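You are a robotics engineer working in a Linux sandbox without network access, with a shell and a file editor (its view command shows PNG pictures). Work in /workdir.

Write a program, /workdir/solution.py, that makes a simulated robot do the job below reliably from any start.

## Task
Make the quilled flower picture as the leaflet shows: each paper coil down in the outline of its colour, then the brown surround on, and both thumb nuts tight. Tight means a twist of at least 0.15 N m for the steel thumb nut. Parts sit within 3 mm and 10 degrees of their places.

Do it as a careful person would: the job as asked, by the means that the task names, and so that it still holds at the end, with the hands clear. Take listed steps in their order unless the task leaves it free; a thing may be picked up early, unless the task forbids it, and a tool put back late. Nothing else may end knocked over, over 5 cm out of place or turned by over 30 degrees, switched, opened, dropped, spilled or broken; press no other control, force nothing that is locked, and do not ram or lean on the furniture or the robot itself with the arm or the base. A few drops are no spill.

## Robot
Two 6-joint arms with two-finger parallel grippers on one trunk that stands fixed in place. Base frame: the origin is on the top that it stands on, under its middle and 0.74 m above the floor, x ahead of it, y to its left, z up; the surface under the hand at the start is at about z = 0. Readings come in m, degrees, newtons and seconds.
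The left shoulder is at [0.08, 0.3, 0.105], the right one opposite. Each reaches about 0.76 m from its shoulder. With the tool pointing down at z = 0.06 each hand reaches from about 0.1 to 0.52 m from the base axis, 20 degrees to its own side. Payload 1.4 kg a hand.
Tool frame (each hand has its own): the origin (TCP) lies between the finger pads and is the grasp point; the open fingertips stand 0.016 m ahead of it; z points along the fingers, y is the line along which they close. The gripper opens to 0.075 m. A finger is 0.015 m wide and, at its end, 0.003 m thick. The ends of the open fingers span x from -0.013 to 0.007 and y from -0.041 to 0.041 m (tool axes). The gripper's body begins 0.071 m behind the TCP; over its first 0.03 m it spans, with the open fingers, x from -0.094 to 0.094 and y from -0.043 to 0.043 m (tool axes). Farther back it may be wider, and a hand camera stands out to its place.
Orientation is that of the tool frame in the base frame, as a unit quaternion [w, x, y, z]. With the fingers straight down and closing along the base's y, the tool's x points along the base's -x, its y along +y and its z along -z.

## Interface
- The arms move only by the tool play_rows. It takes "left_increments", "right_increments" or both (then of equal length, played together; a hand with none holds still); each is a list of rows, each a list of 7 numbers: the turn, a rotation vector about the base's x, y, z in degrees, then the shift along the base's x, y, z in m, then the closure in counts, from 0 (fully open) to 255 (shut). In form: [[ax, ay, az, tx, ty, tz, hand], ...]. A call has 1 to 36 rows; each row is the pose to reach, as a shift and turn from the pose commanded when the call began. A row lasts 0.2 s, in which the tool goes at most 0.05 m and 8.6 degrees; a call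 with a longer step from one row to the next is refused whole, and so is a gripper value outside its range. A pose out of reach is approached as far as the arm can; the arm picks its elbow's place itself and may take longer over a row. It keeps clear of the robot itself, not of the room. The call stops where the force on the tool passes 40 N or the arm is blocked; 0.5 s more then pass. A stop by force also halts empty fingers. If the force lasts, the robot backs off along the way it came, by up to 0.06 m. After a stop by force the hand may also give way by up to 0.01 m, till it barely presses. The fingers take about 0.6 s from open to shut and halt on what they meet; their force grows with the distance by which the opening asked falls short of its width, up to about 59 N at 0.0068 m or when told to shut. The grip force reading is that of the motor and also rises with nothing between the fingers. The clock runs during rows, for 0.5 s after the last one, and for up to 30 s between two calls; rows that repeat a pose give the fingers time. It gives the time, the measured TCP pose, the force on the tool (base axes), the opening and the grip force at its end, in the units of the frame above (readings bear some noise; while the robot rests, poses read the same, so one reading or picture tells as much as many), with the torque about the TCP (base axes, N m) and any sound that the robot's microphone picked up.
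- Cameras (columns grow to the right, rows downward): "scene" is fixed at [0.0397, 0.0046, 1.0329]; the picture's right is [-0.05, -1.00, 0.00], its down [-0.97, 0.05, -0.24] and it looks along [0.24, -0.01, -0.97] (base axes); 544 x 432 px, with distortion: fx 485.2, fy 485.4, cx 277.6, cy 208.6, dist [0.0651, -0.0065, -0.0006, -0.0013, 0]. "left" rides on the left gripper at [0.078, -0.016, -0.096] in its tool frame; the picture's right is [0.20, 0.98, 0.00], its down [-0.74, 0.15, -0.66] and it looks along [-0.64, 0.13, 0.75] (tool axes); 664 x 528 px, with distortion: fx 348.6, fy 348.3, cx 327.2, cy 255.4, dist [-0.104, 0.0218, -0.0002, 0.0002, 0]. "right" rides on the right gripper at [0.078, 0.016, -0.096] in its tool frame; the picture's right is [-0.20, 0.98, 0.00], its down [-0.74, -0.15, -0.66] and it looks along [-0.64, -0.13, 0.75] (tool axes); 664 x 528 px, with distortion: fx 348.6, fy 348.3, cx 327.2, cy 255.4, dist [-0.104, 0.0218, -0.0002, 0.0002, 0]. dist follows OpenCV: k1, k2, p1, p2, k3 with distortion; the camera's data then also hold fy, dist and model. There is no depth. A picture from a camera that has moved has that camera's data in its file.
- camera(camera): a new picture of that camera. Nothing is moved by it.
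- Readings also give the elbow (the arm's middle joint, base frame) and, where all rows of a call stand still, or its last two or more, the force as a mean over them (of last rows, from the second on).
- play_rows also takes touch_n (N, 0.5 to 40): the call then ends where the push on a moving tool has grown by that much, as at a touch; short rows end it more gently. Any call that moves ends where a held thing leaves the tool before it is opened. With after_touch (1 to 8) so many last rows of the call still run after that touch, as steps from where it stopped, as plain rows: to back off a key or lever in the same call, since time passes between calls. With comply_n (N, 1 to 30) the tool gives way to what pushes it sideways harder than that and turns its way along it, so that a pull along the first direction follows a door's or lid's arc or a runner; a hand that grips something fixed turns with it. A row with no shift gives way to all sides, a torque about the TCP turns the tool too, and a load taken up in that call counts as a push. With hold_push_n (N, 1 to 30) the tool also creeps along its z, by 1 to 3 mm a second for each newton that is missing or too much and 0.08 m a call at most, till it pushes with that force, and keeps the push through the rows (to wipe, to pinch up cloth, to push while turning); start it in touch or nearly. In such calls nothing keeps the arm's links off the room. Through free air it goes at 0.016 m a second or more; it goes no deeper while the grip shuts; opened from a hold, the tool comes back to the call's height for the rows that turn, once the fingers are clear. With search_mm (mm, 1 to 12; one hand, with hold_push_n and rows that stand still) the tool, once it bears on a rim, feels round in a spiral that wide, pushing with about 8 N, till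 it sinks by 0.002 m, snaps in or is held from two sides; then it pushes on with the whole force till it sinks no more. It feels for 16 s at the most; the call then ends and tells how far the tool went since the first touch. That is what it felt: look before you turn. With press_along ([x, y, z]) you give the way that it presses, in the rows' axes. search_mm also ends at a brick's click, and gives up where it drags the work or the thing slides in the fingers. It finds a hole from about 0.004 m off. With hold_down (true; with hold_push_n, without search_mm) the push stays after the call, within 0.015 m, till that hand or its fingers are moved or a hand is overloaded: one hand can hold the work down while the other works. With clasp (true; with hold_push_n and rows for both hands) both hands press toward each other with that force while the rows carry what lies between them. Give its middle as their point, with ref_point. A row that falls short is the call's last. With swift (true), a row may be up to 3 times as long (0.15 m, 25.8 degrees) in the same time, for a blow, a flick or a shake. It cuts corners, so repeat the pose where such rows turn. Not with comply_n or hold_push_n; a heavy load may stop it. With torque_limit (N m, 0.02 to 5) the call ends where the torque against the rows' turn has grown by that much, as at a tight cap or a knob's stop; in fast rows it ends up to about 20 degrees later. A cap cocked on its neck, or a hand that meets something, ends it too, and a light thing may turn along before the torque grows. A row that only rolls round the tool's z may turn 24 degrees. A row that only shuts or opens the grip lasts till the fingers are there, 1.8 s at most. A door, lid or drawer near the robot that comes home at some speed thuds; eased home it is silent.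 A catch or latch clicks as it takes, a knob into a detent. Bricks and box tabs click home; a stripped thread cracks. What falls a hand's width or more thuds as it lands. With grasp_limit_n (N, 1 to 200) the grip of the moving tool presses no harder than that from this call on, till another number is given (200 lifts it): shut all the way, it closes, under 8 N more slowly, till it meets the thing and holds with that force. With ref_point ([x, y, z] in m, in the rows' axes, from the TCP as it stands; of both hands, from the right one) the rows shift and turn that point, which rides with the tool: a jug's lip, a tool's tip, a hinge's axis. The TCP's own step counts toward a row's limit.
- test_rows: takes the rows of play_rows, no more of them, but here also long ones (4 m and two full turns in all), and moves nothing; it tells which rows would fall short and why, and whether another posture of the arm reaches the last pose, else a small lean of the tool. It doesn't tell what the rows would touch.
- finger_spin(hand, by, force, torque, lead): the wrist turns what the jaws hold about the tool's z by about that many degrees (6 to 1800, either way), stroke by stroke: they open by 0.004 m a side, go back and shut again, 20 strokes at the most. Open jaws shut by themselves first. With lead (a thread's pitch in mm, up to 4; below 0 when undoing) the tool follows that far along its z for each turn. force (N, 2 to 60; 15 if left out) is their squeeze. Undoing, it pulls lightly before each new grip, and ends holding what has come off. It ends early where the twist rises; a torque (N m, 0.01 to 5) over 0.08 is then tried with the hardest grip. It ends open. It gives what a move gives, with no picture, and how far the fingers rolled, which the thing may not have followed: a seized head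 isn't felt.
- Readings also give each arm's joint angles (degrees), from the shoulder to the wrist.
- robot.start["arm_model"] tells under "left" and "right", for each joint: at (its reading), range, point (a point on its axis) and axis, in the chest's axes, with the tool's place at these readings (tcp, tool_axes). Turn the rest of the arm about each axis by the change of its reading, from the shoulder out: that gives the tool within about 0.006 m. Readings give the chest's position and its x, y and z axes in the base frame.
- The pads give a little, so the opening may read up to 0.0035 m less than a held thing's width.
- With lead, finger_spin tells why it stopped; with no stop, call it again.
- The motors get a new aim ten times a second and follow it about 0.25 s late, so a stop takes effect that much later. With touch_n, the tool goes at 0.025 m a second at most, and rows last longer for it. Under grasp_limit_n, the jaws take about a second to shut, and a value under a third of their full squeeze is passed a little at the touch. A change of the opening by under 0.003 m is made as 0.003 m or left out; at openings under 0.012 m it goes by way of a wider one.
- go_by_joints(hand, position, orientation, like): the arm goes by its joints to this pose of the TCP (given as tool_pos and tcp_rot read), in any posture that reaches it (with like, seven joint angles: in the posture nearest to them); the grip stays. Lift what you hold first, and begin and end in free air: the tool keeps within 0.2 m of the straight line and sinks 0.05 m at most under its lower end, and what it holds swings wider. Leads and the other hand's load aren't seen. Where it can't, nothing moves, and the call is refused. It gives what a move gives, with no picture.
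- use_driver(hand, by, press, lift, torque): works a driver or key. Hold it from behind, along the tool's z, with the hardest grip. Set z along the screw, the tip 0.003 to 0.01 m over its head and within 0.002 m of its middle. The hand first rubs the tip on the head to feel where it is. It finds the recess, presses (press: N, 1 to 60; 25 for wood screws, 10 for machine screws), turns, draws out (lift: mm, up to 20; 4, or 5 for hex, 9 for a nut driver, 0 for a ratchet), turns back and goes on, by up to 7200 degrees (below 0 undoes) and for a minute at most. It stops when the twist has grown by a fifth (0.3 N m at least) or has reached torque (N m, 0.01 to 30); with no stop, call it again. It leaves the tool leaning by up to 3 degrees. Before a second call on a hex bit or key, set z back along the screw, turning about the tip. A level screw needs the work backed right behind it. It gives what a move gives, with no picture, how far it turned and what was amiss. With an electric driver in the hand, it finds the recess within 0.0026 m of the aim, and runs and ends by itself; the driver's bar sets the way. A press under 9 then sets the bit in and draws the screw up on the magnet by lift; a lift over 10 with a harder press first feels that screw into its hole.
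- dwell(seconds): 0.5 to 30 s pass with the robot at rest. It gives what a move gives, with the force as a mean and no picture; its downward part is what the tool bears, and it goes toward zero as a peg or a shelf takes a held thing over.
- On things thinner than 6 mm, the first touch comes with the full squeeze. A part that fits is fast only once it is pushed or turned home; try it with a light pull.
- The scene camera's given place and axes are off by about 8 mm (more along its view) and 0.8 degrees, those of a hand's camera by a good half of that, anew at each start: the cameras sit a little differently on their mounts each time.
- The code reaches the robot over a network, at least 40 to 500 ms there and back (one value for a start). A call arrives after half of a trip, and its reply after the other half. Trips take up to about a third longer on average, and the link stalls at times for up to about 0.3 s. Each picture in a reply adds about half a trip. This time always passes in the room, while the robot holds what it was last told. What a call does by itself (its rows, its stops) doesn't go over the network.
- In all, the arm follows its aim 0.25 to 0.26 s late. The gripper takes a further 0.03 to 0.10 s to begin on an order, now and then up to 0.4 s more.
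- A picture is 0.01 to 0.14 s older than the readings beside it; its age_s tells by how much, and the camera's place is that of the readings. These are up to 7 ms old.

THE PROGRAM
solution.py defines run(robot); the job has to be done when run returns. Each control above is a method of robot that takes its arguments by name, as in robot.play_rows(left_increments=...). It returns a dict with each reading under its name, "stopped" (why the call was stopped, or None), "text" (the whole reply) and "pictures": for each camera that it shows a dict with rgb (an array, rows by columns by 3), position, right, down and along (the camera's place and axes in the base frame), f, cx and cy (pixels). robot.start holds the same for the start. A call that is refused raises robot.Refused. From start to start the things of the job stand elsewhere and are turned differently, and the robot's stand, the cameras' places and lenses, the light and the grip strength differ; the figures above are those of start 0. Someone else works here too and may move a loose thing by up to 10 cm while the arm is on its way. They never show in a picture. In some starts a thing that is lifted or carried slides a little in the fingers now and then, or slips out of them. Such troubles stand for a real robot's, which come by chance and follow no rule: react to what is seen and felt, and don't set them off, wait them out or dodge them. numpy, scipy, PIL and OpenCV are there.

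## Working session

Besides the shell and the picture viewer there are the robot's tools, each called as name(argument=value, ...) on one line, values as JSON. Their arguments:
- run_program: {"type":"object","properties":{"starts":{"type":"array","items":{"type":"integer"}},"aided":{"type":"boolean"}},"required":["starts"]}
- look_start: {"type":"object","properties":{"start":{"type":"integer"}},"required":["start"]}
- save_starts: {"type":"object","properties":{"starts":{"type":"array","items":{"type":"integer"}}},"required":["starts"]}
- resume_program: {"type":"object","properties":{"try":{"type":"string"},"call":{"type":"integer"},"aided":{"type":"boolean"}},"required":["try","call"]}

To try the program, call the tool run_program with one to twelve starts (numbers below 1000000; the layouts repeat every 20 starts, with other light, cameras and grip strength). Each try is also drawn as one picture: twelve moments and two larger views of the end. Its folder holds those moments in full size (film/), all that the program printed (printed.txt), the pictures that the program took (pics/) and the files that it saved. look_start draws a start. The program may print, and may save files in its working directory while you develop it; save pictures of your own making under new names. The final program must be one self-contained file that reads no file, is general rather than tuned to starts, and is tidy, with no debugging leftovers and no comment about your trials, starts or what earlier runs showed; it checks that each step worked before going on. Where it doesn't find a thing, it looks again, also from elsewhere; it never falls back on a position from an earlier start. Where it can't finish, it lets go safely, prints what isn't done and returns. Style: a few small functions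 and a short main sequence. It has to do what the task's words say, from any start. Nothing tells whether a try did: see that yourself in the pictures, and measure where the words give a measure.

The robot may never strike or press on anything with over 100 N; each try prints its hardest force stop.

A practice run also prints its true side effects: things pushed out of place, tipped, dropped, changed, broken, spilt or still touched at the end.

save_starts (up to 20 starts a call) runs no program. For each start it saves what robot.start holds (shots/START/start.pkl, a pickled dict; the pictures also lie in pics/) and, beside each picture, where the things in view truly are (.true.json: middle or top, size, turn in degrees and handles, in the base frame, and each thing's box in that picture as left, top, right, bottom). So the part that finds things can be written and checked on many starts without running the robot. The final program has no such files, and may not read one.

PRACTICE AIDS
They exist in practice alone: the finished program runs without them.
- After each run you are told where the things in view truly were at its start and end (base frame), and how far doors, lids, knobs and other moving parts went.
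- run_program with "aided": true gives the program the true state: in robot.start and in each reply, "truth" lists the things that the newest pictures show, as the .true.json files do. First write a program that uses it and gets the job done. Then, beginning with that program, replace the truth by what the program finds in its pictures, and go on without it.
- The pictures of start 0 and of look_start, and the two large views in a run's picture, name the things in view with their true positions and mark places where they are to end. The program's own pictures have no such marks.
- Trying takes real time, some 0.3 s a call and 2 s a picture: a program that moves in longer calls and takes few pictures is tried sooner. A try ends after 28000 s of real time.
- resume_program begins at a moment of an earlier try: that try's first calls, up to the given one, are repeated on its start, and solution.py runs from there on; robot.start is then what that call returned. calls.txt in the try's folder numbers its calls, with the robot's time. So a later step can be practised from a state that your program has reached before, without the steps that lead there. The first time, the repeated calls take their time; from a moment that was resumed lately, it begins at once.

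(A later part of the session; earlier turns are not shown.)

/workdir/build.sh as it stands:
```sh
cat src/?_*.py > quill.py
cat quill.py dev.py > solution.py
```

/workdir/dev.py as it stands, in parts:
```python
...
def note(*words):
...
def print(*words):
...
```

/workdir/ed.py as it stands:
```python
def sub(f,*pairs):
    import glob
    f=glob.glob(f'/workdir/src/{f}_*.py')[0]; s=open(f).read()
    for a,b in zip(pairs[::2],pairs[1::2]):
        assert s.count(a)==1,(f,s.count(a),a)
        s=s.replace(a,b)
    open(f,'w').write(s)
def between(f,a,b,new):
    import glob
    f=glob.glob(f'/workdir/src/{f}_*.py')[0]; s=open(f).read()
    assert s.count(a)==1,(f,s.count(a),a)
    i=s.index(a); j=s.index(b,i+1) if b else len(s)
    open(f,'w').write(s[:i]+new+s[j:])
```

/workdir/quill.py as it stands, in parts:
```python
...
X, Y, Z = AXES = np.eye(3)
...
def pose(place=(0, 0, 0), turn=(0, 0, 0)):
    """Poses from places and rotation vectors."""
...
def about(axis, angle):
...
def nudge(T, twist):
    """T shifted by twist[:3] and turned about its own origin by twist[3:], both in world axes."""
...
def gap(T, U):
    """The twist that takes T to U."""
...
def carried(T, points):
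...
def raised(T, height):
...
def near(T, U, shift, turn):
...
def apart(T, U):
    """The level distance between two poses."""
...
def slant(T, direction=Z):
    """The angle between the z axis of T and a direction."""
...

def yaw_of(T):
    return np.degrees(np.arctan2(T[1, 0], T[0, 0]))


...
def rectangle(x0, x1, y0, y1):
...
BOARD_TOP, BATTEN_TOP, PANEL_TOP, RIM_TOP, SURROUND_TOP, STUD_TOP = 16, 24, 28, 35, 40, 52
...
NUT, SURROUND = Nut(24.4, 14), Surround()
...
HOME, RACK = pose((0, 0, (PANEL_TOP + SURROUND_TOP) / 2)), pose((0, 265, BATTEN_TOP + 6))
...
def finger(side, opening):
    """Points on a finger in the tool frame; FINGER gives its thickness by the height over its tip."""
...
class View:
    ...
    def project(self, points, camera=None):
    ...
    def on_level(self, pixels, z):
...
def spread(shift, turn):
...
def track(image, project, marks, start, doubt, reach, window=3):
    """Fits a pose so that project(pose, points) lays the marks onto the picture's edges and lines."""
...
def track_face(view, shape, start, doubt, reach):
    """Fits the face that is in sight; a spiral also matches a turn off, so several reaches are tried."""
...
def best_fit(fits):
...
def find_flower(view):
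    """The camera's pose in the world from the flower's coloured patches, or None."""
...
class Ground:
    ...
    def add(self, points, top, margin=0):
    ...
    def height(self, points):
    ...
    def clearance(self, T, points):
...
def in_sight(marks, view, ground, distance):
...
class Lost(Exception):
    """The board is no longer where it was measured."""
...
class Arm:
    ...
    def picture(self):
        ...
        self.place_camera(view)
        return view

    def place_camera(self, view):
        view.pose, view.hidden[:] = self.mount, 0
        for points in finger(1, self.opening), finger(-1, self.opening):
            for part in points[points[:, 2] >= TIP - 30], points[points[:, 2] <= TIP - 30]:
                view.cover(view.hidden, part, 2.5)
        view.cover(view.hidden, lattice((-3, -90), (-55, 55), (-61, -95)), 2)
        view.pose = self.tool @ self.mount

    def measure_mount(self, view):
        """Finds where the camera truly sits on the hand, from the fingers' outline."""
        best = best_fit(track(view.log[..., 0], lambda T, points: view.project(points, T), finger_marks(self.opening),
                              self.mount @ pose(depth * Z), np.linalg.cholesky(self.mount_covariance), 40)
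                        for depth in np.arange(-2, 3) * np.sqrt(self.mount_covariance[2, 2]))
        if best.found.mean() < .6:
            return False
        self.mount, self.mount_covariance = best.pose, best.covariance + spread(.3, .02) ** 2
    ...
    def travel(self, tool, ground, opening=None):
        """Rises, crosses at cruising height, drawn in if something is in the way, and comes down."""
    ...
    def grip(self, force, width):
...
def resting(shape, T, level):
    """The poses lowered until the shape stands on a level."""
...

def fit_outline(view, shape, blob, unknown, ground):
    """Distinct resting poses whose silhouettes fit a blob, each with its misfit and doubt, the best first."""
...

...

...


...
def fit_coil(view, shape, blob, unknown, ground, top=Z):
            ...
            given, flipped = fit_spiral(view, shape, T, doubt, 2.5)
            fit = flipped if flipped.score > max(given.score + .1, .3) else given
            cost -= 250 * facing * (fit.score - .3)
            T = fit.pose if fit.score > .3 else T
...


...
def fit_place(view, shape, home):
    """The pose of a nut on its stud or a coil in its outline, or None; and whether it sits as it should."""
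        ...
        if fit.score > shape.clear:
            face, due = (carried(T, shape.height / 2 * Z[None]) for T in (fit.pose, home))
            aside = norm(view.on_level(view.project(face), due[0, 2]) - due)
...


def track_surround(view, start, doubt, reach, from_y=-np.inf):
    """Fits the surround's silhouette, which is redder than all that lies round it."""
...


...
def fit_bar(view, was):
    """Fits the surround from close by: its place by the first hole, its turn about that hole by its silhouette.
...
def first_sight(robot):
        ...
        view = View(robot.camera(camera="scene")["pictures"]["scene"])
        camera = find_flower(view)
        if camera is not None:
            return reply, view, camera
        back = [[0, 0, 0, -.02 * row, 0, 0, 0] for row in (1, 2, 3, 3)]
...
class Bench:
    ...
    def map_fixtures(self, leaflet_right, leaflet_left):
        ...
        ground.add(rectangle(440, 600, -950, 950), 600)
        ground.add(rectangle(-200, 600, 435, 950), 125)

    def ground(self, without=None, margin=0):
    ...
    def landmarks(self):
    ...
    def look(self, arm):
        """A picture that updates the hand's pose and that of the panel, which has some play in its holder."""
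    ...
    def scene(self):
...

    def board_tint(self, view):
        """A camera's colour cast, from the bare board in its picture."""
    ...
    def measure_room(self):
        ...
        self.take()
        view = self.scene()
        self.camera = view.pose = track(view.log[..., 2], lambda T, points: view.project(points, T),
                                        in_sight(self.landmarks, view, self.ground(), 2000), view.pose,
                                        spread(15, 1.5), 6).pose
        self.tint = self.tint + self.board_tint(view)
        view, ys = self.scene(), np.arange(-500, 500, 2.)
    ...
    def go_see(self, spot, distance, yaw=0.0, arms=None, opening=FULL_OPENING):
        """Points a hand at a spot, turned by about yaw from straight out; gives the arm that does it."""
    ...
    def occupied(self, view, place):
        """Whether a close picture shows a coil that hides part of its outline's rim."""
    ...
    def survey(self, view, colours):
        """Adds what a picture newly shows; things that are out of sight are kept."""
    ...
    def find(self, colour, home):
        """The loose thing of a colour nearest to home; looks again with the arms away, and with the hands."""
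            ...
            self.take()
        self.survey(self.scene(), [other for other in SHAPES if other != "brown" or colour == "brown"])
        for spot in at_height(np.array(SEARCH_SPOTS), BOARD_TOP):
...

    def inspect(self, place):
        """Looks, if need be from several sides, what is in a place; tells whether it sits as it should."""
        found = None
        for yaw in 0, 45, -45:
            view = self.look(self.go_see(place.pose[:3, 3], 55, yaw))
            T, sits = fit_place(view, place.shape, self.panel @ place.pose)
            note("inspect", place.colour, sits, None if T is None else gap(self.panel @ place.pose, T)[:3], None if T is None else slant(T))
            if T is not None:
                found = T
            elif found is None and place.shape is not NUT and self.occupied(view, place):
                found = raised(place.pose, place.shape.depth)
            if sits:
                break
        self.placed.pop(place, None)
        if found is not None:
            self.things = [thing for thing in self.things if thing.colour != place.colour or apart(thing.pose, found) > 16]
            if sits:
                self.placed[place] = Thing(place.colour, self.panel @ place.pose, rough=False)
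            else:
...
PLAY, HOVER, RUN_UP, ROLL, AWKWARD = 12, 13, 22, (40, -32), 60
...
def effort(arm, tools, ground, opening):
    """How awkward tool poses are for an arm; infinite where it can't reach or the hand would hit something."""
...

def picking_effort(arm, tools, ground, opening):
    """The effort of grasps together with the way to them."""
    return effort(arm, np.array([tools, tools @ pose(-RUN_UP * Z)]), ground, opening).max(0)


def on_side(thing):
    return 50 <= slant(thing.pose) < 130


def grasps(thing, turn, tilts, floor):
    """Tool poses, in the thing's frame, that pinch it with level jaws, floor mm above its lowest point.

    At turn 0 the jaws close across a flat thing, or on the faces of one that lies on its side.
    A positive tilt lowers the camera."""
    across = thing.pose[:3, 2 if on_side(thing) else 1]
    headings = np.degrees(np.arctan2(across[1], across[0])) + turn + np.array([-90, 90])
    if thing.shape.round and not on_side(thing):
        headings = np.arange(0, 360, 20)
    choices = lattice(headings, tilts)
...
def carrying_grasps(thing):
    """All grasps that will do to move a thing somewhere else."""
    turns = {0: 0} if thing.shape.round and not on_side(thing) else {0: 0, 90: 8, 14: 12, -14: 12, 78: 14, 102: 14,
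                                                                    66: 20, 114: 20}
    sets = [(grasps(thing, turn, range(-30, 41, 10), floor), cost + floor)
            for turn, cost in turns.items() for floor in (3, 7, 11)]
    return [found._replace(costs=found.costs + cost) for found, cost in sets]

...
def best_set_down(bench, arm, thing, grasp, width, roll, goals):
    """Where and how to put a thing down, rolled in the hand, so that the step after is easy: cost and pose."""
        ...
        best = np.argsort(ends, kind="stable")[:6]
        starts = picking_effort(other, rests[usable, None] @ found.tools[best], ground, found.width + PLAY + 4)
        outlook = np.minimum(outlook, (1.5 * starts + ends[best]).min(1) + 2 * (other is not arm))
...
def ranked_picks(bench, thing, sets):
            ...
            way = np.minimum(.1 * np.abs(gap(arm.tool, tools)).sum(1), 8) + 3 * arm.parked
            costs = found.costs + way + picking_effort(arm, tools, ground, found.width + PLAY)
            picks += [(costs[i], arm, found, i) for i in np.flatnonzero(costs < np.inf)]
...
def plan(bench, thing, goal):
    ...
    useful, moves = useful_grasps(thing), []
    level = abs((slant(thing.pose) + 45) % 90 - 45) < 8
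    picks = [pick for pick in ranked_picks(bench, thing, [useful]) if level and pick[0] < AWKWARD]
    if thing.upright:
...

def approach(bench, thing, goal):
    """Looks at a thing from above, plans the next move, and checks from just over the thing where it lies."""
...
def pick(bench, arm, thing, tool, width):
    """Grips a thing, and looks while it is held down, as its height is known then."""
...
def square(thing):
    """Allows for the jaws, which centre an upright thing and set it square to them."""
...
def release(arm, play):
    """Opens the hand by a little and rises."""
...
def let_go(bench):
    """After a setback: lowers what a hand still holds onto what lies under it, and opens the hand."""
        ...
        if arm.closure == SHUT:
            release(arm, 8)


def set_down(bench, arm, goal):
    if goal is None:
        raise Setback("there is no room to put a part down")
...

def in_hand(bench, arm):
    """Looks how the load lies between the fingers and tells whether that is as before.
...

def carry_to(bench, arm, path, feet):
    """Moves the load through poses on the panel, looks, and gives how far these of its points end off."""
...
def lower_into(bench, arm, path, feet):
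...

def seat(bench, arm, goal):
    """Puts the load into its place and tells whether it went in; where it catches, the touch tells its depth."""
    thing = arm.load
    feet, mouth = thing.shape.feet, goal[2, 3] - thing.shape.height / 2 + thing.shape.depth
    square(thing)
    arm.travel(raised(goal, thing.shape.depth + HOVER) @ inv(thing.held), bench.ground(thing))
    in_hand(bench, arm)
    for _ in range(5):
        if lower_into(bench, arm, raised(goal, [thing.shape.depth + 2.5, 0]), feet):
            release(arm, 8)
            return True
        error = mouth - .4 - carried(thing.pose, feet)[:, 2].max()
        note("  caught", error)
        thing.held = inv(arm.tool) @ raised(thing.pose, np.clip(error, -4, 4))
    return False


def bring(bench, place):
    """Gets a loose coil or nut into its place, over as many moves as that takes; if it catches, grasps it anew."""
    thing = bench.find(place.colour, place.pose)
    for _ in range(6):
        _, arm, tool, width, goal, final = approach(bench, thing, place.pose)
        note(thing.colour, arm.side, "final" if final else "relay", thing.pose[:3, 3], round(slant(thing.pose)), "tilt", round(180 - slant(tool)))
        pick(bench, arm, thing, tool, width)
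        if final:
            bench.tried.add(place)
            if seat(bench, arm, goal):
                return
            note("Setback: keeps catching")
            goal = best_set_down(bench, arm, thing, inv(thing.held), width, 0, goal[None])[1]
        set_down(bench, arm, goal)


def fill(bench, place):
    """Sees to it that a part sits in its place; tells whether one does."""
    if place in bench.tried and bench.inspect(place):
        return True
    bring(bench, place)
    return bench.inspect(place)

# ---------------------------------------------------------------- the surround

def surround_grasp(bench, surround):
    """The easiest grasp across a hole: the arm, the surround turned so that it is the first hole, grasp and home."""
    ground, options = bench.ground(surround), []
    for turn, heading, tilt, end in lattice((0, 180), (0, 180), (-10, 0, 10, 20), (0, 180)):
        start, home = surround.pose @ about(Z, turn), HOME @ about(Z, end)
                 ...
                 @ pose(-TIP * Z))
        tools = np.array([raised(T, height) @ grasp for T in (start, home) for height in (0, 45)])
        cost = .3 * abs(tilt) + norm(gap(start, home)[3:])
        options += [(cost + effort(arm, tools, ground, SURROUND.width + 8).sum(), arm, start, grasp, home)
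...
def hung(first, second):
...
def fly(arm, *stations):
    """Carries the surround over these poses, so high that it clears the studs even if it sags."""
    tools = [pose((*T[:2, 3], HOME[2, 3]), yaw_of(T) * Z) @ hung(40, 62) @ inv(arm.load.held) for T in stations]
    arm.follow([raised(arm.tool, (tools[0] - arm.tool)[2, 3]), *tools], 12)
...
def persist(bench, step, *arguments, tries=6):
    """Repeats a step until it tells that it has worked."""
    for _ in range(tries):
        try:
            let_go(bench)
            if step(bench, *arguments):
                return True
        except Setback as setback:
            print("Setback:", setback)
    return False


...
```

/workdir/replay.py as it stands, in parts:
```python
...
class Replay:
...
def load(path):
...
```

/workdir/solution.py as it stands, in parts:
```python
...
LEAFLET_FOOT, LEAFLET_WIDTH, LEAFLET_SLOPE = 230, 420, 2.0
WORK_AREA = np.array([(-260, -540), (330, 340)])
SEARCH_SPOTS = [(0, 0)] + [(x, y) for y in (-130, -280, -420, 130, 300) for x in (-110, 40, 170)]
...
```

```bash
cd /workdir && awk -F'[][]' '$2>=385 && $2<=530' runs/021_start239/notes.txt | cut -c1-150; python tr.py runs/021_start239 385 530 surround; python t46.py runs/021_start239 415-434 450-456 470-476| cut -c1-170
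```

```text
[385] surround 0.78 0.73 [  0.1 266.2  30.    0.    0.    0. ]
[385] left [ -0.  103.   12.7   0.    0.    0. ]
[387]   bar 1.0 0.68 0.6 [-0.8 -0.2] [0.0, 0.0, -0.03]
[391]   gripped [-0.  -0.8  0.2] [0.3 0.1 0.6]
[393]   bar 0.99 0.93 0.79 [0.9 0.2] [0.0, 0.0, 0.03]
[396]   bar 0.88 0.47 0.76 [ 4. -1.] [-2.17, -0.74, 0.47]
[402] Setback: the surround has slid in the fingers
[403]   flower [ 2.2 -2.5]
[405] surround 0.7 0.61 [  6.5 269.2  30.    0.    0.    0.6]
[405] left [  5.4 103.   13.8  31.3  -0.  177.3]
[407]   bar 1.0 0.32 0.41 [-0.5 -0.9] [0.0, 0.0, -0.0]
[411]   gripped [-0.5 -0.8  0.8] [-0.2 -0.4  0.1]
[413]   bar 1.0 0.52 0.79 [0.2 0.2] [-0.08, 0.0, -0.23]
[421] Setback: the left arm stopped: out of reach
[422]   flower [ 3.4 -3.9]
[424] surround 0.76 0.71 [  -1.   267.5   30.    -0.    -0.  -179.8]
[424] left [ -0.  103.   12.7   0.    0.    0. ]
[426]   bar 1.0 0.88 0.68 [-0.7  0.2] [0.0, 0.0, 0.03]
[431]   gripped [ 0.5  0.3 -0.2] [-0.2 -1.   0.2]
[433] Setback: the part isn't properly between the fingers
[436]   flower [ 2.2 -2.4]
[438] surround 0.64 0.68 [  0.4 272.6  30.    0.    0.    0.1]
[438] left [  5.4 103.   13.8  31.3  -0.  177.3]
[440]   bar 1.0 0.31 0.4 [-0.7 -0.9] [0.0, 0.0, -0.1]
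[445]   gripped [-0.8 -0.1 -1.2] [-0.1 -0.3 -0.3]
[447]   bar 1.0 0.49 0.79 [0.5 0.1] [0.03, -0.0, 0.08]
[455] Setback: the left arm stopped: out of reach
[456]   flower [ 3.5 -4.2]
[458] surround 0.77 0.67 [ -3.3 270.4  30.    0.    0.  179.7]
[458] left [  5.4 103.   13.8  31.3  -0.  177.3]
[460]   bar 1.0 0.75 0.49 [-0.7 -0.5] [0.0, 0.0, -0.03]
[465]   gripped [-1.6  2.7  0.4] [ 0.4 -0.3 -0. ]
[467]   bar 1.0 0.48 0.79 [0.3 0.2] [0.09, 0.0, 0.25]
[475] Setback: the left arm stopped: out of reach
[476]   flower [ 3.5 -4.2]
[478] surround 0.72 0.7 [ -1.1 266.8  30.    0.    0.  179.7]
[478] left [ -0.  103.   12.7   0.    0.    0. ]
[480]   bar 1.0 0.9 0.66 [-0.8 -0.2] [0.0, 0.0, 0.09]
[485]   gripped [-1.4 -0.5 -0.6] [-0.1 -1.   0.2]
[487]   bar 0.99 0.75 0.81 [2.2 0.2] [0.0, -0.0, -0.08]
[490]   bar 0.97 0.93 0.87 [0. 0.] [-0.0, -0.0, 0.05]
[493]   bar 0.99 0.91 0.82 [-0.  0.] [-0.0, -0.0, 0.01]
[493]    off 64.5 [-0.7  0.8 -1.2] [-0.7  0.8 -1.2] [-4.6, 3.1, -3.8]
[495]   bar 0.99 0.85 0.8 [ 0. -0.] [-0.0, 0.0, 0.01]
[495]    off 64.5 [ 0.4  0.9 -1.3] [ 0.4  0.9 -1.3] [-2.0, -0.2, -0.4]
[497]   bar 0.99 0.9 0.79 [0. 0.] [0.0, 0.0, -0.0]
[497]    off 64.5 [0.8 0.7 1.7] [0.8 0.7 1.7] [0.1, -0.9, -0.3]
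[499]   bar 0.99 0.93 0.81 [-0.  0.] [-0.0, 0.0, 0.01]
[499]    off 64.5 [-0.4  0.9 -0.7] [-0.4  0.9 -0.7] [-0.4, -0.6, -0.9]
[501]   bar 0.97 0.68 0.82 [0.1 0. ] [-0.0, -0.0, 0.33]
[501]    off 56.49 [-0.5 -0.4 -0.5] [-0.5 -0.4 -0.5] [-0.7, -1.1, -0.7]
[503]   bar 0.97 0.5 0.79 [-0.1 -0. ] [0.0, 0.0, -0.48]
[503]    off 56.24 [2.5 1.3 1.5] [2.5 1.3 1.5] [-2.9, 1.4, -1.8]
[505]   bar 0.98 0.6 0.83 [-0. -0.] [-0.0, 0.0, 0.5]
[505]    off 56.24 [-1.6  0.2  1.5] [-1.6  0.2  1.5] [0.4, 0.2, -1.1]
[507]   bar 0.96 0.62 0.82 [0. 0.] [0.0, -0.0, -0.39]
[507]    off 56.24 [1.5 0.1 0.4] [1.5 0.1 0.4] [-5.1, 3.6, -2.7]
[509]   bar 0.96 0.66 0.82 [0. 0.] [-0.0, 0.0, 0.39]
[509]    off 56.24 [-1.  -0.2  0.3] [-1.  -0.2  0.3] [-2.9, 1.5, -2.3]
[512]   bar 0.97 0.63 0.7 [0. 0.] [0.0, -0.0, -0.44]
[512]    off 49.0 [ 0.6 -0.4 -1.2] [ 0.6 -0.4 -1.2] [4.9, -2.9, -1.0]
[514]   bar 0.97 0.71 0.67 [ 0. -0.] [-0.0, 0.0, 0.01]
[514]    off 48.5 [-0.3 -0.1 -0.6] [ 0.5 -0.1 -1. ] [0.9, -0.7, -0.9]
[517]   bar 0.1 0.26 0.82 [-0. -0.] [-0.0, -0.0, 0.31]
[517]    off 37.0 [-0.7  0.2 -1.3] [-1.8  0.2 -1.8] [2.0, -0.8, -0.3]
[522] surround 0.9 0.77 [-0.2 -0.9 34.   0.   0.   0.1]
[530]   close 0.85 [-0.4 -0.   0.5  0.   0.  -3.9]
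[530] steel right final [ 149.4 -113.2   23. ] 0 tilt 10
385 left [([0, 265, 30], -90.0, 0)]
393 left [([1, 269, 83], -90.0, 5)]
396 left [([2, 3, 76], -90.0, 5)]
403 scene [([7, 268, 30], -89.0, 0)]
411 left [([6, 268, 30], -89.0, 0)]
413 left [([6, 267, 84], -89.0, 5)]
422 scene [([-1, 267, 30], -90.0, 0)]
436 scene [([1, 272, 30], -90.0, 0)]
445 left [([0, 272, 30], -90.0, 0)]
447 left [([0, 271, 84], -90.0, 6)]
456 scene [([-3, 270, 30], -90.0, 0)]
465 left [([-3, 273, 30], -90.0, 0)]
467 left [([-4, 270, 83], -90.0, 5)]
476 scene [([-1, 266, 30], -90.0, 0)]
485 left [([-2, 265, 30], -90.0, 0)]
487 left [([-1, 269, 81], -90.0, 5)]
490 left [([1, 3, 82], -90.0, 5)]
493 left [([-1, 0, 62], -90.0, 1)]
495 left [([1, 0, 62], -90.0, 1)]
497 left [([1, 0, 65], -90.0, 1)]
499 left [([0, 0, 63], -90.0, 2)]
501 left [([0, -1, 55], -90.0, 2)]
503 left [([2, 1, 56], -89.0, 3)]
505 left [([1, 0, 57], -90.0, 3)]
507 left [([2, 0, 56], -90.0, 3)]
509 left [([1, -1, 56], -90.0, 3)]
512 left [([1, -1, 48], -90.0, 1)]
514 left [([1, -1, 47], -90.0, 0)]
517 left [([0, 0, 35], -90.0, 0)]
522 left [([0, -1, 34], -90.0, 0)]
415 left 12 last [  -5.4 -129.3    0.3] 255 pos [ 326.9 -111.6   89.8] F [4.6, -7.7, -1.1] w 0.0232 t 710.7 None
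416 left 3 last [0. 0. 0.] 255 pos [ 326.6 -111.2   89.4] F [3.0, -3.9, 0.6] w 0.0232 t 711.9 None
417 left 12 last [  1.2 119.3   0.7] 255 pos [327.2   9.6  89.5] F [0.1, -1.0, -1.3] w 0.0232 t 714.9 None
418 left 12 last [  1.6 131.3  -0.3] 255 pos [328.4 140.4  89.8] F [1.3, -2.5, -0.2] w 0.0232 t 717.8 None
419 left 8 last [  0.3   2.4 -40.4] 255 pos [329.  143.3  50.1] F [1.6, -1.6, -0.9] w 0.0232 t 720.0 None
420 left 2 last [0. 0. 0.] 146 pos [328.4 144.   49.4] F [1.9, -2.6, 0.2] w 0.0322 t 721.2 None
421 left 7 last [-1.   2.8 43. ] 146 pos [327.7 147.6  92.7] F [0.0, 0.2, -0.4] w 0.0322 t 723.1 None
422 cam scene
423 left 11 last [ -5.2 106.7  86.9] 0 pos [323.7 255.8 178.6] F [0.6, 0.4, 0.0] w 0.0751 t 726.6 None
424 cam left
425 left 10 last [  12.3  104.8 -118.4] 126 pos [334.9 359.3  62.5] F [0.8, 0.7, 1.3] w 0.038 t 732.1 None
426 cam left
427 left 5 last [  0.2  -1.4 -20.7] 126 pos [335.5 358.5  41.2] F [-1.0, -0.1, 1.0] w 0.038 t 734.6 None
428 left 2 last [ 0.1 -0.8 -0. ] 126 pos [335.6 357.3  40.9] F [-2.5, -0.1, -0.8] w 0.038 t 735.6 None
429 left 3 last [0. 0. 0.] 255 pos [336.6 357.4  41. ] F [1.0, 0.1, 0.1] w 0.0232 t 736.9 None
430 left 2 last [-0.1  0.6 -2. ] 255 pos [336.4 357.6  40.6] F [5.7, 1.0, 5.2] w 0.0232 t 737.9 None
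431 cam left
432 left 6 last [ 1.2  1.6 45.3] 255 pos [337.4 360.2  84.5] F [-2.0, -0.6, -1.3] w 0.0 t 739.7 stopped in row 6 (left hand): the held thing left the tool; the commanded 
433 left 3 last [0. 0. 0.] 255 pos [337.7 360.5  84.5] F [-2.1, -0.5, -1.2] w 0.0 t 740.9 None
434 left 2 last [0. 0. 0.] 128 pos [337.8 360.6  84.5] F [0.2, -0.2, 0.0] w 0.038 t 742.1 None

450 left 3 last [0. 0. 0.] 255 pos [ 328.1 -116.7   89. ] F [-1.9, 4.4, -2.7] w 0.0232 t 767.8 None
451 left 13 last [  0.9 127.4  -0.1] 255 pos [325.9  15.   86.9] F [3.8, -6.7, 0.1] w 0.0232 t 771.0 None
452 left 12 last [  0.8 128.3  -0.4] 255 pos [325.7 142.9  86.3] F [1.7, -2.0, -0.7] w 0.0232 t 773.9 None
453 left 8 last [  0.2   2.  -40.3] 255 pos [326.6 146.1  48.1] F [0.3, -0.7, -0.4] w 0.0232 t 776.1 None
454 left 2 last [0. 0. 0.] 146 pos [326.6 147.4  47.6] F [-1.5, -0.2, 0.6] w 0.0322 t 777.1 None
455 left 7 last [-2.8  6.3 44.9] 146 pos [323.9 152.6  91.4] F [0.6, 0.3, -1.0] w 0.0322 t 779.1 None
456 cam scene

470 left 3 last [0. 0. 0.] 255 pos [ 322.5 -108.3   90.4] F [-0.8, 4.1, -2.1] w 0.0232 t 804.6 None
471 left 12 last [  3.  117.4  -0.1] 255 pos [325.    9.8  88.5] F [3.2, -4.0, 0.5] w 0.0232 t 807.6 None
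472 left 12 last [  3.2 129.9  -0.4] 255 pos [328.5 139.7  89.3] F [1.7, -2.1, 0.5] w 0.0232 t 810.5 None
473 left 8 last [  0.2   2.3 -40.3] 255 pos [326.8 142.   48.4] F [3.9, -2.5, 0.1] w 0.0232 t 812.9 None
474 left 2 last [0. 0. 0.] 146 pos [327.4 142.8  48.4] F [1.2, -0.9, -0.1] w 0.0322 t 814.1 None
475 left 7 last [-0.9  1.8 43.5] 146 pos [327.9 145.1  92.5] F [0.7, 0.7, -1.0] w 0.0322 t 816.1 None
476 cam scene
```

```bash
cd /workdir && python - <<'E'
import pickle,glob,numpy as np
seen=set()
for f in sorted(glob.glob('runs/021_*')+glob.glob('runs/019_*')):
    L=pickle.load(open(f+'/log.pkl','rb')); tr=pa=None
    for n,k,r in L[:200]:
        t=r.get('truth') if isinstance(r,dict) else None
        if isinstance(t,dict): t=t.get('things',t)
        for x in t or []:
            if 'tray' in x['name']: tr=x
            if x['name']=='picture panel' and pa is None: pa=x
    if tr: seen.add(str((np.round(np.array(tr['centre'])-pa['centre'],3).tolist(),tr['size'],tr['yaw'],tr['foot_top_z'])))
print(*seen,sep='\n')
E
python show.py runs/021_start239 387,391,393,396,426,431 3 .6
```

```text
([0.065, 0.58, 0.009], [0.24, 0.31, 0.085], -90.0, [0.0, 0.085])
```

View /workdir/v/a.png

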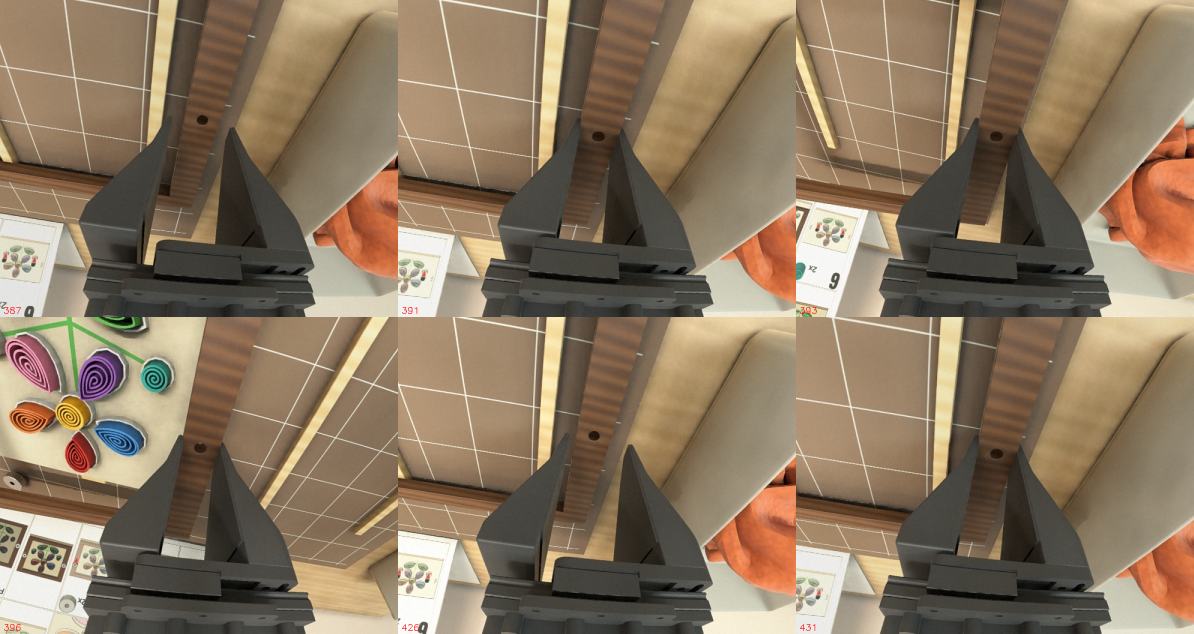

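View /workdir/v/b.png

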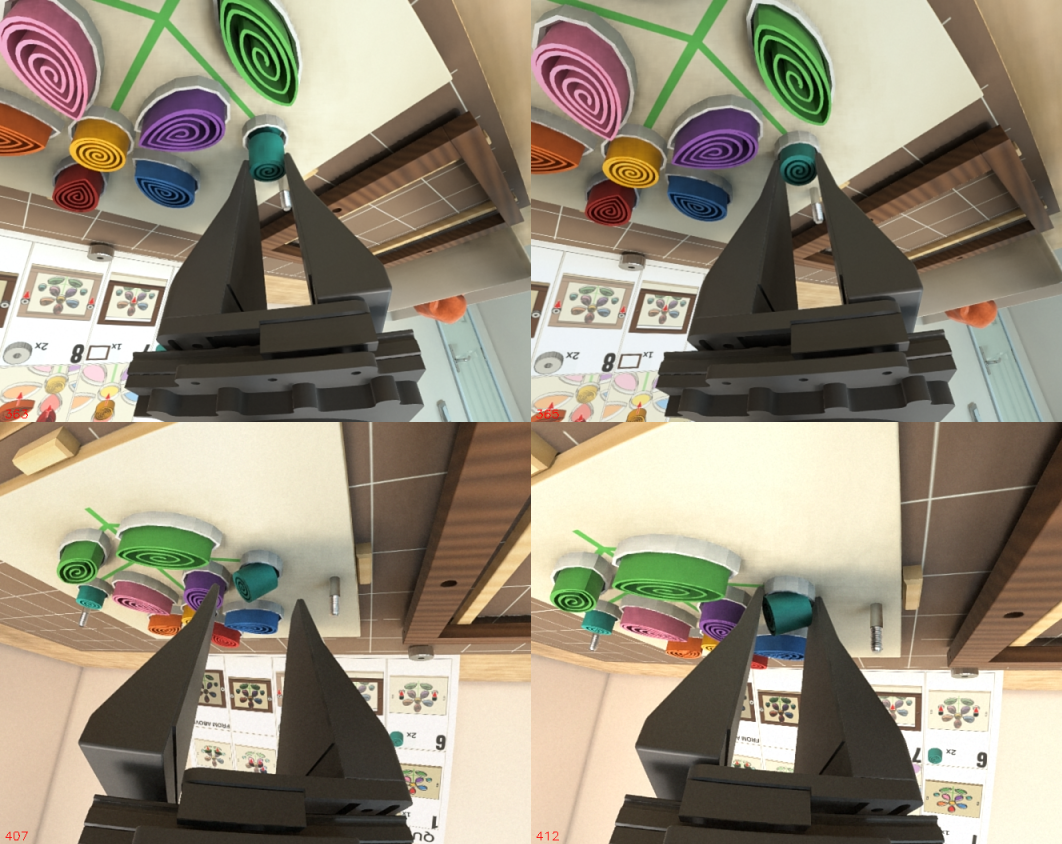

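```bash
cd /workdir && python - <<'E'
from ed import *
# which way up
sub('d','''            fit = flipped if flipped.score > max(given.score + .1, .3) else given
''','''            fit = flipped if flipped.score > max(.15 + .85 * given.score, .3) else given
''')
# plausible heights in a place
between('d','''            face, due = (carried(T, shape.height''','''def track_surround''','''            faces = (carried(T, shape.height / 2 * Z[None]) for T in (fit.pose, home))
            seen, due = (view.on_level(view.project(face), home[2, 3] + shape.height / 2) for face in faces)
            level = min(slant(fit.pose), slant(fit.pose, -Z)) < 6.5
            if slant(fit.pose) < 6.5 and norm(seen - due) < 2.2 and fit.pose[2, 3] < home[2, 3] + 4.5:
                return fit.pose, True
            on_rim = level and norm(seen - due) > 2.2
            rise = (resting(shape, fit.pose, RIM_TOP if on_rim else PANEL_TOP) - fit.pose)[2, 3]
            return along_ray(fit.pose, view.pose, rise), False
    return None, False


''')
sub('d','''def fit_outline(''','''def along_ray(T, camera, rise):
    """T moved up or down so that it stays where it is in the camera's picture."""
    ray = (camera - T)[:3, 3]
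    return pose(ray * rise / ray[2]) @ T


def fit_outline(''')
# tray
sub('e','''        ground.add(rectangle(-200, 600, 435, 950), 125)''','''        ground.add(rectangle(-200, 600, 450, 950), 105)''')
# board check
between('e','''        camera = find_flower(view)
        if camera is not None:
            note''','''    def board_tint''','''        return view

    def match_board(self, view, reach):
        """Fits the scene camera's pose to the board's landmarks."""
        return track(view.log[..., 2], lambda T, points: view.project(points, T),
                     in_sight(self.landmarks, view, self.ground(), 2000), view.pose, spread(15, 1.5), reach)

    def check_board(self, view):
        """Makes sure that the flower or at least the board's grid shows where it was measured."""
        camera = find_flower(view)
        if camera is not None and norm(view.on_level(view.project(HOME[None, :3, 3], camera), HOME[2, 3])[0, :2]) > 12:
            fit = self.match_board(view, 1)
            note("  board", fit.found.mean(), fit.score)
            if fit.found.mean() < .3:
                raise Lost("the board has moved")

''')
sub('e','''        self.camera = view.pose = track(view.log[..., 2], lambda T, points: view.project(points, T),
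                                        in_sight(self.landmarks, view, self.ground(), 2000), view.pose,
                                        spread(15, 1.5), 6).pose
''','''        self.camera = view.pose = self.match_board(view, 6).pose
''','''        self.survey(self.scene(), [other''','''        view = self.scene()
        self.check_board(view)
        self.survey(view, [other''')
# grasps
sub('f','''    """The effort of grasps together with the way to them."""
    return effort(arm, np.array([tools, tools @ pose(-RUN_UP * Z)]), ground, opening).max(0)
''','''    """The effort of grasps together with the way to them; the jaws must find nothing else in their way."""
    jaws = np.vstack([finger(side, width) for side in (1, -1)])
    costs = effort(arm, np.array([tools, tools @ pose(-RUN_UP * Z)]), ground, width + PLAY).max(0)
    return np.where(ground.clearance(tools, jaws) > .5, costs, np.inf)
''','def picking_effort(arm, tools, ground, opening):','def picking_effort(arm, tools, ground, width):',
'found.width + PLAY + 4)','found.width + 4)','picking_effort(arm, tools, ground, found.width + PLAY)','picking_effort(arm, tools, ground, found.width)')
sub('f','''def on_side(thing):
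    return 50 <= slant(thing.pose) < 130
''','''def lean(thing):
    """By how much a thing is off lying flat, either way up."""
    return 90 - abs(slant(thing.pose) - 90)
''','''    At turn 0 the jaws close across a flat thing, or on the faces of one that lies on its side.
    A positive tilt lowers the camera."""
    across = thing.pose[:3, 2 if on_side(thing) else 1]
''','''    At turn 0 the jaws close across a flat thing, or on the faces of one that lies on its side or is round and
    leans. A positive tilt lowers the camera."""
    across = thing.pose[:3, 2 if lean(thing) >= 50 or thing.shape.round else 1]
''','''    if thing.shape.round and not on_side(thing):
        headings''','''    if thing.shape.round and lean(thing) < 15:
        headings''','''    turns = {0: 0} if thing.shape.round and not on_side(thing) else {0: 0, 90: 8, 14: 12, -14: 12, 78: 14, 102: 14,
                                                                    66: 20, 114: 20}
    sets = [(grasps(thing, turn, range(-30, 41, 10), floor), cost + floor)
            for turn, cost in turns.items() for floor in (3, 7, 11)]
''','''    turns = {0: 0, 90: 8, 14: 12, -14: 12, 78: 14, 102: 14, 66: 20, 114: 20}
    if thing.shape.round and lean(thing) < 75:
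        turns = {90: 0} if lean(thing) < 15 else {90: 0, 78: 8, 102: 8, 66: 16, 114: 16}
    sets = [(grasps(thing, turn, range(-30, 41, 10), floor), cost + floor)
            for turn, cost in turns.items() for floor in (3, 6, 9, 12)]
''','''    level = abs((slant(thing.pose) + 45) % 90 - 45) < 8
''','''    level = not 8 < lean(thing) < 82
''')
# in hand
between('g','def in_hand(','def carry_to(','''def fit_held(view, arm, shape, starts, shift, pitch=0):
    """Fits a gripped face; its shift is in doubt along the hand's heading, across that, and in height."""
    axes = np.kron(np.eye(2), about(Z, yaw_of(arm.tool))[:3, :3])
    doubt = axes @ spread(shift, (pitch / 10, pitch, 20 if shape.round else 4))
    return best_fit(track_face(view, shape, start, doubt, 5) for start in starts)


def fit_carried(view, arm, shape, was):
    """Fits a part that may have slid down in the fingers or pitched between them."""
    slid = fit_held(view, arm, shape, [was], (0, .7, 2))
    if slid.score < .75:
        further = fit_held(view, arm, shape, raised(was, [-5, -10]), (0, .7, 2))
        slid = further if further.score > slid.score + .1 else slid
    pitches = np.outer([0] if slid.score > .75 else [0, 14, -14, 28, -28], np.r_[0, 0, 0, arm.tool[:3, 1]])
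    pitched = fit_held(view, arm, shape, nudge(was, pitches), (3, 1, 0), 10)
    note("  in hand", slid.score, gap(was, slid.pose)[[2, 5]], "pitched", pitched.score, gap(was, pitched.pose)[:2], slant(inv(was) @ pitched.pose), arm.opening)
    return pitched if pitched.score > slid.score + .04 and slant(inv(was) @ pitched.pose) > 3.5 else slid


def in_hand(bench, arm, pinned=False):
    """Looks how the load lies between the fingers and tells whether that is as before.

    A picture can't tell its height, which is known only while it is pinned to the ground."""
    thing, was, handle = arm.load, arm.load.held, pose(arm.load.shape.handle)
    thing.pose = arm.tool @ was
    view = bench.look(arm)
    if thing.shape is SURROUND:
        view.pose = arm.mount
        fit = fit_bar(view, was)
    else:
        view.hidden[:] = 0
        fit = (fit_held(view, arm, thing.shape, [arm.tool @ was], (1.5, .7, 0)) if pinned else
               fit_carried(view, arm, thing.shape, arm.tool @ was))
        if pinned: note("  pinned", fit.score, gap(arm.tool @ was, fit.pose)[[0, 1, 5]])
        fit = fit._replace(pose=inv(arm.tool) @ fit.pose)
    if fit.score > .7 * thing.shape.clear:
        thing.held = fit.pose
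    thing.pose = arm.tool @ thing.held
    return fit.score > .6 and near(thing.held @ handle, was @ handle, 2.5, 8)


''')
between('g','def seat(','def fill(','''def seat(bench, arm, goal):
    """Lowers the load into its place and tells whether it went in; where it catches, the touch tells its height."""
    thing = arm.load
    feet, mouth = thing.shape.feet, goal[2, 3] - thing.shape.height / 2 + thing.shape.depth
    square(thing)
    in_hand(bench, arm, pinned=True)
    gripped = thing.held
    arm.travel(raised(goal, thing.shape.depth + HOVER) @ inv(thing.held), bench.ground(thing))
    in_hand(bench, arm)
    for _ in range(3):
        if slant(inv(gripped) @ thing.held) > 10:
            break
        if lower_into(bench, arm, raised(goal, [thing.shape.depth + 2.5, 0]), feet):
            return True
        error = mouth - .4 - carried(thing.pose, feet)[:, 2].max()
        note("  caught", error)
        thing.held = inv(arm.tool) @ along_ray(thing.pose, arm.tool @ arm.mount, np.clip(error, -4, 4))
    return False


def bring(bench, place):
    """Gets a loose coil or nut into its place, over as many moves as that takes; if it catches, grasps it anew."""
    thing = bench.find(place.colour, place.pose)
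    for _ in range(6):
        _, arm, tool, width, goal, final = approach(bench, thing, place.pose)
        note(thing.colour, arm.side, "final" if final else "relay", thing.pose[:3, 3], round(slant(thing.pose)), "tilt", round(180 - slant(tool)))
        pick(bench, arm, thing, tool, width)
        if final:
            bench.tried.add(place)
            if attempt(seat, bench, arm, goal):
                return release(arm, 8)
            note("Setback: grasping anew")
            arm.grip(thing.shape.force, width)
            goal = best_set_down(bench, arm, thing, inv(thing.held), width, 0, goal[None])[1]
        set_down(bench, arm, goal)


''')
sub('g','''def approach(bench''','''def attempt(step, *arguments):
    """What a step gives, or False after a setback."""
    try:
        return step(*arguments)
    except Setback as setback:
        print("Setback:", setback)
        return False


def approach(bench''','''    for _ in range(tries):
        try:
            let_go(bench)
            if step(bench, *arguments):
                return True
        except Setback as setback:
            print("Setback:", setback)
    return False
''','''    return any(attempt(let_go, bench) and attempt(step, bench, *arguments) for _ in range(tries))
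''','''            release(arm, 8)


def set_down''','''            release(arm, 8)
    return True


def set_down''','''        tools = np.array([raised(T, height) @ grasp for T in (start, home) for height in (0, 45)])
''','''        tools = np.array([T @ lift @ grasp for T in (start, home) for lift in (np.eye(4), hung(*FLIGHT))])
''','''@ hung(40, 62) @''','''@ hung(*FLIGHT) @''','''# ---------------------------------------------------------------- the surround

''','''# ---------------------------------------------------------------- the surround

FLIGHT = 40, 62


''')
E
sh build.sh; python names.py quill.py | grep -v "undefined note"; grep -n "on_side" quill.py
```

```text
unused set()
unused methods []
long lines [174, 609, 828, 911, 946, 1185, 1196, 1242, 1251, 1523, 1603, 1751]
```

```bash
cd /workdir && python - <<'E'
from ed import *
import re
between('d','''            faces = (carried(T, shape.height''','''def track_surround''','''            face = carried(fit.pose, np.sign(fit.pose[2, 2]) * shape.height / 2 * Z[None])
            aside = apart(pose(view.on_level(view.project(face), home[2, 3] + shape.height / 2)[0]), home)
            down = aside < 2.2 and fit.pose[2, 3] < home[2, 3] + 4.5
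            rest = resting(shape, fit.pose, RIM_TOP if off_level(fit.pose) < 6.5 and not down else PANEL_TOP)
            return along_ray(fit.pose, view.pose, (rest - fit.pose)[2, 3]), down and slant(fit.pose) < 6.5
    return None, False


''')
between('f','def lean(thing)','def grasps(','')
f='src/f_plan.py'; s=open(f).read(); s=s.replace('lean(thing)','off_level(thing.pose)'); open(f,'w').write(s)
sub('a','''def yaw_of(T):''','''def off_level(T):
    """By how much a thing is off lying flat, either way up."""
    return 90 - abs(slant(T) - 90)


def yaw_of(T):''')
between('e','    def inspect(self, place)','        self.placed.pop','''    def inspect(self, place):
        """Looks what is in a place and tells whether it sits as it should.

        That takes two views that agree, as a coil up on its rim can look right from one side."""
        found, votes = None, 0
        for yaw in 0, 70, -70:
            view = self.look(self.go_see(place.pose[:3, 3], 55, yaw))
            T, good = fit_place(view, place.shape, self.panel @ place.pose)
            note("inspect", place.colour, good, None if T is None else gap(self.panel @ place.pose, T)[:3], None if T is None else slant(T))
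            if T is None and found is None and place.shape is not NUT and self.occupied(view, place):
                T = raised(place.pose, place.shape.depth)
            if T is not None and not (good and found is not None):
                found = T
            votes += good
            if votes == 2:
                break
        sits = votes == 2
''')
E
sh build.sh; python names.py quill.py | grep -v "undefined note"; python show.py runs/021_start200 1663 1 1.6
```

```text
unused set()
unused methods []
long lines [179, 614, 833, 913, 948, 1187, 1198, 1246, 1257, 1524, 1604, 1752]
```

View /workdir/v/a.png

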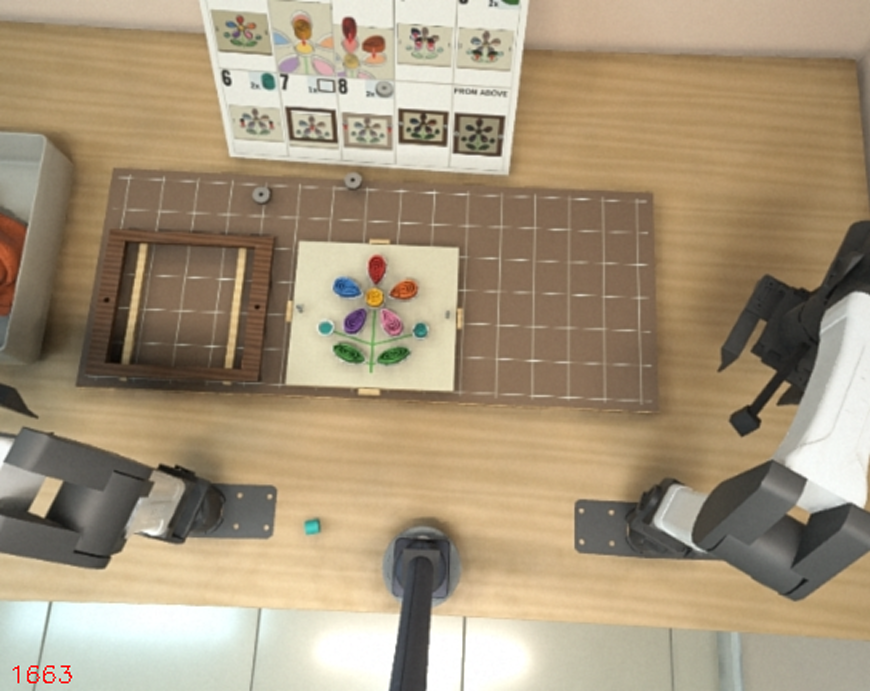

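```bash
cd /workdir && python - <<'E'
from ed import *
sub('e','''        found, votes = None, 0
''','''        found, missing = None, 1 if place.shape is NUT else 2
''','''            votes += good
            if votes == 2:
                break
        sits = votes == 2
''','''            missing -= good
            if not missing:
                break
        sits = not missing
''','''        That takes two views that agree, as a coil up on its rim can look right from one side."""''','''        A coil takes two views that agree, as one that is up on its rim can look right from one side."""''',
'np.array([(-260, -540), (330, 340)])','np.array([(-380, -540), (330, 340)])')
E
sh build.sh; cat > t82.py <<'E'
from replay import *
import re
m=load('solution.py'); m.note=lambda *a:None
np.set_printoptions(suppress=True,precision=0,linewidth=200)
for f in sorted(glob.glob('runs/021_*')+glob.glob('runs/019_*')):
    r=Replay(f); ck=sorted(int(re.findall(r'ckpt_(\d+)',c)[0]) for c in glob.glob(f+'/ckpt_*'))
    out=[]
    for c in ck[:16:3]:
        if c+1 in r.files and 'scene' in r.files[c+1]:
            m.STATE=open(f'{f}/ckpt_{c}.txt').read(); r.i=c; b=m.restored(r); v=b.scene()
            for col in m.SHAPES:
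                if col!='brown': out+=[(c,col,T[:3,3].round().tolist()) for T in b.sightings(v,col) if T[0,3]<-250]
    print(f,out)
E
time python t82.py
```

```text
runs/019_start10 []
runs/019_start11 []
runs/019_start14 []
runs/019_start15 []
runs/019_start16 []
runs/019_start17 []
runs/019_start18 []
runs/019_start19 []
runs/019_start2 []
runs/019_start7 []
runs/019_start9 []
runs/021_start200 [(422, 'teal', [-293.0, 63.0, 8.0])]
runs/021_start201 []
runs/021_start203 []
runs/021_start204 []
runs/021_start205 []
runs/021_start206 []
runs/021_start208 []
runs/021_start212 []
runs/021_start213 []
runs/021_start222 []
runs/021_start235 []
runs/021_start239 []
real	0m37.663s
user	0m36.518s
sys	0m1.828s
```

```bash
cd /workdir && cat mk.sh exp1.py; ls runs/021_start200/ckpt* runs/021_start204/ckpt* | tr '\n' ' '; echo; grep -n "^37[5-9]\|^42[0-3]" runs/021_start200/calls.txt | cut -c1-120; head -3 runs/021_start200/calls.txt | cut -c1-200
```

```text
# mk.sh experiment.py checkpoint.txt
sh build.sh; (cat $1; echo; echo "STATE = '$(cat $2)'") >> solution.py
def resume(bench):
    print("surround", persist(bench, lay_surround))
    persist(bench, withdraw)
runs/021_start200/ckpt_1056.txt runs/021_start200/ckpt_1106.txt runs/021_start200/ckpt_115.txt runs/021_start200/ckpt_1156.txt runs/021_start200/ckpt_1250.txt runs/021_start200/ckpt_1299.txt runs/021_start200/ckpt_1348.txt runs/021_start200/ckpt_1397.txt runs/021_start200/ckpt_1446.txt runs/021_start200/ckpt_1495.txt runs/021_start200/ckpt_1562.txt runs/021_start200/ckpt_158.txt runs/021_start200/ckpt_1611.txt runs/021_start200/ckpt_1660.txt runs/021_start200/ckpt_201.txt runs/021_start200/ckpt_22.txt runs/021_start200/ckpt_261.txt runs/021_start200/ckpt_285.txt runs/021_start200/ckpt_315.txt runs/021_start200/ckpt_343.txt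 runs/021_start200/ckpt_378.txt runs/021_start200/ckpt_398.txt runs/021_start200/ckpt_422.txt runs/021_start200/ckpt_431.txt runs/021_start200/ckpt_46.txt runs/021_start200/ckpt_480.txt runs/021_start200/ckpt_547.txt runs/021_start200/ckpt_596.txt runs/021_start200/ckpt_645.txt runs/021_start200/ckpt_73.txt runs/021_start200/ckpt_738.txt runs/021_start200/ckpt_788.txt runs/021_start200/ckpt_838.txt runs/021_start200/ckpt_888.txt runs/021_start200/ckpt_938.txt runs/021_start200/ckpt_988.txt runs/021_start204/ckpt_100.txt runs/021_start204/ckpt_126.txt runs/021_start204/ckpt_149.txt runs/021_start204/ckpt_185.txt runs/021_start204/ckpt_207.txt runs/021_start204/ckpt_22.txt runs/021_start204/ckpt_230.txt runs/021_start204/ckpt_270.txt runs/021_start204/ckpt_301.txt runs/021_start204/ckpt_340.txt runs/021_start204/ckpt_42.txt runs/021_start204/ckpt_63.txt 
375:375 743.4 s play_rows
376:376 743.7 s camera
377:377 749.6 s play_rows
378:378 749.9 s camera
379:379 751.9 s camera
420:420 852.0 s camera
421:421 857.8 s play_rows
422:422 858.1 s camera
423:423 860.0 s camera
1 1.1 s dwell
2 1.4 s camera
3 6.3 s play_rows
```

```bash
cd /workdir && cat > mk2.py <<'E'
# mk2.py exp.py folder:call ...
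import sys,pickle,os
os.system('sh build.sh')
S={}
for a in sys.argv[2:]:
    f,c=a.split(':'); f='runs/'+f; r=pickle.load(open(f+'/log.pkl','rb'))[int(c)][2]
    key=tuple(list(r['pictures'].values())[0]['position']) if r.get('pictures') else (r['time'],0,0)
    S[key]=open(f'{f}/ckpt_{c}.txt').read()
open('solution.py','a').write(open(sys.argv[1]).read()+f'''
STATES = {S!r}
_run2 = run
def run(robot):
    global STATE
    r = robot.start
    key = tuple(list(r['pictures'].values())[0]['position']) if r.get('pictures') else (r['time'],0,0)
    STATE = STATES[min(STATES, key=lambda k: norm(np.array(k) - key))]
    _run2(robot)
''')
E
cat > exp3.py <<'E'
def resume(bench):
    bench.map_fixtures(-250, 250)
    place = [p for p in FLOWER if p not in bench.placed][0]
    print("fill", place.colour, persist(bench, fill, place, tries=4))
    persist(bench, withdraw)
E
python mk2.py exp3.py 021_start200:378 021_start200:422 021_start204:270 021_start204:301; python -c "import solution"
```

```text
(no output)
```

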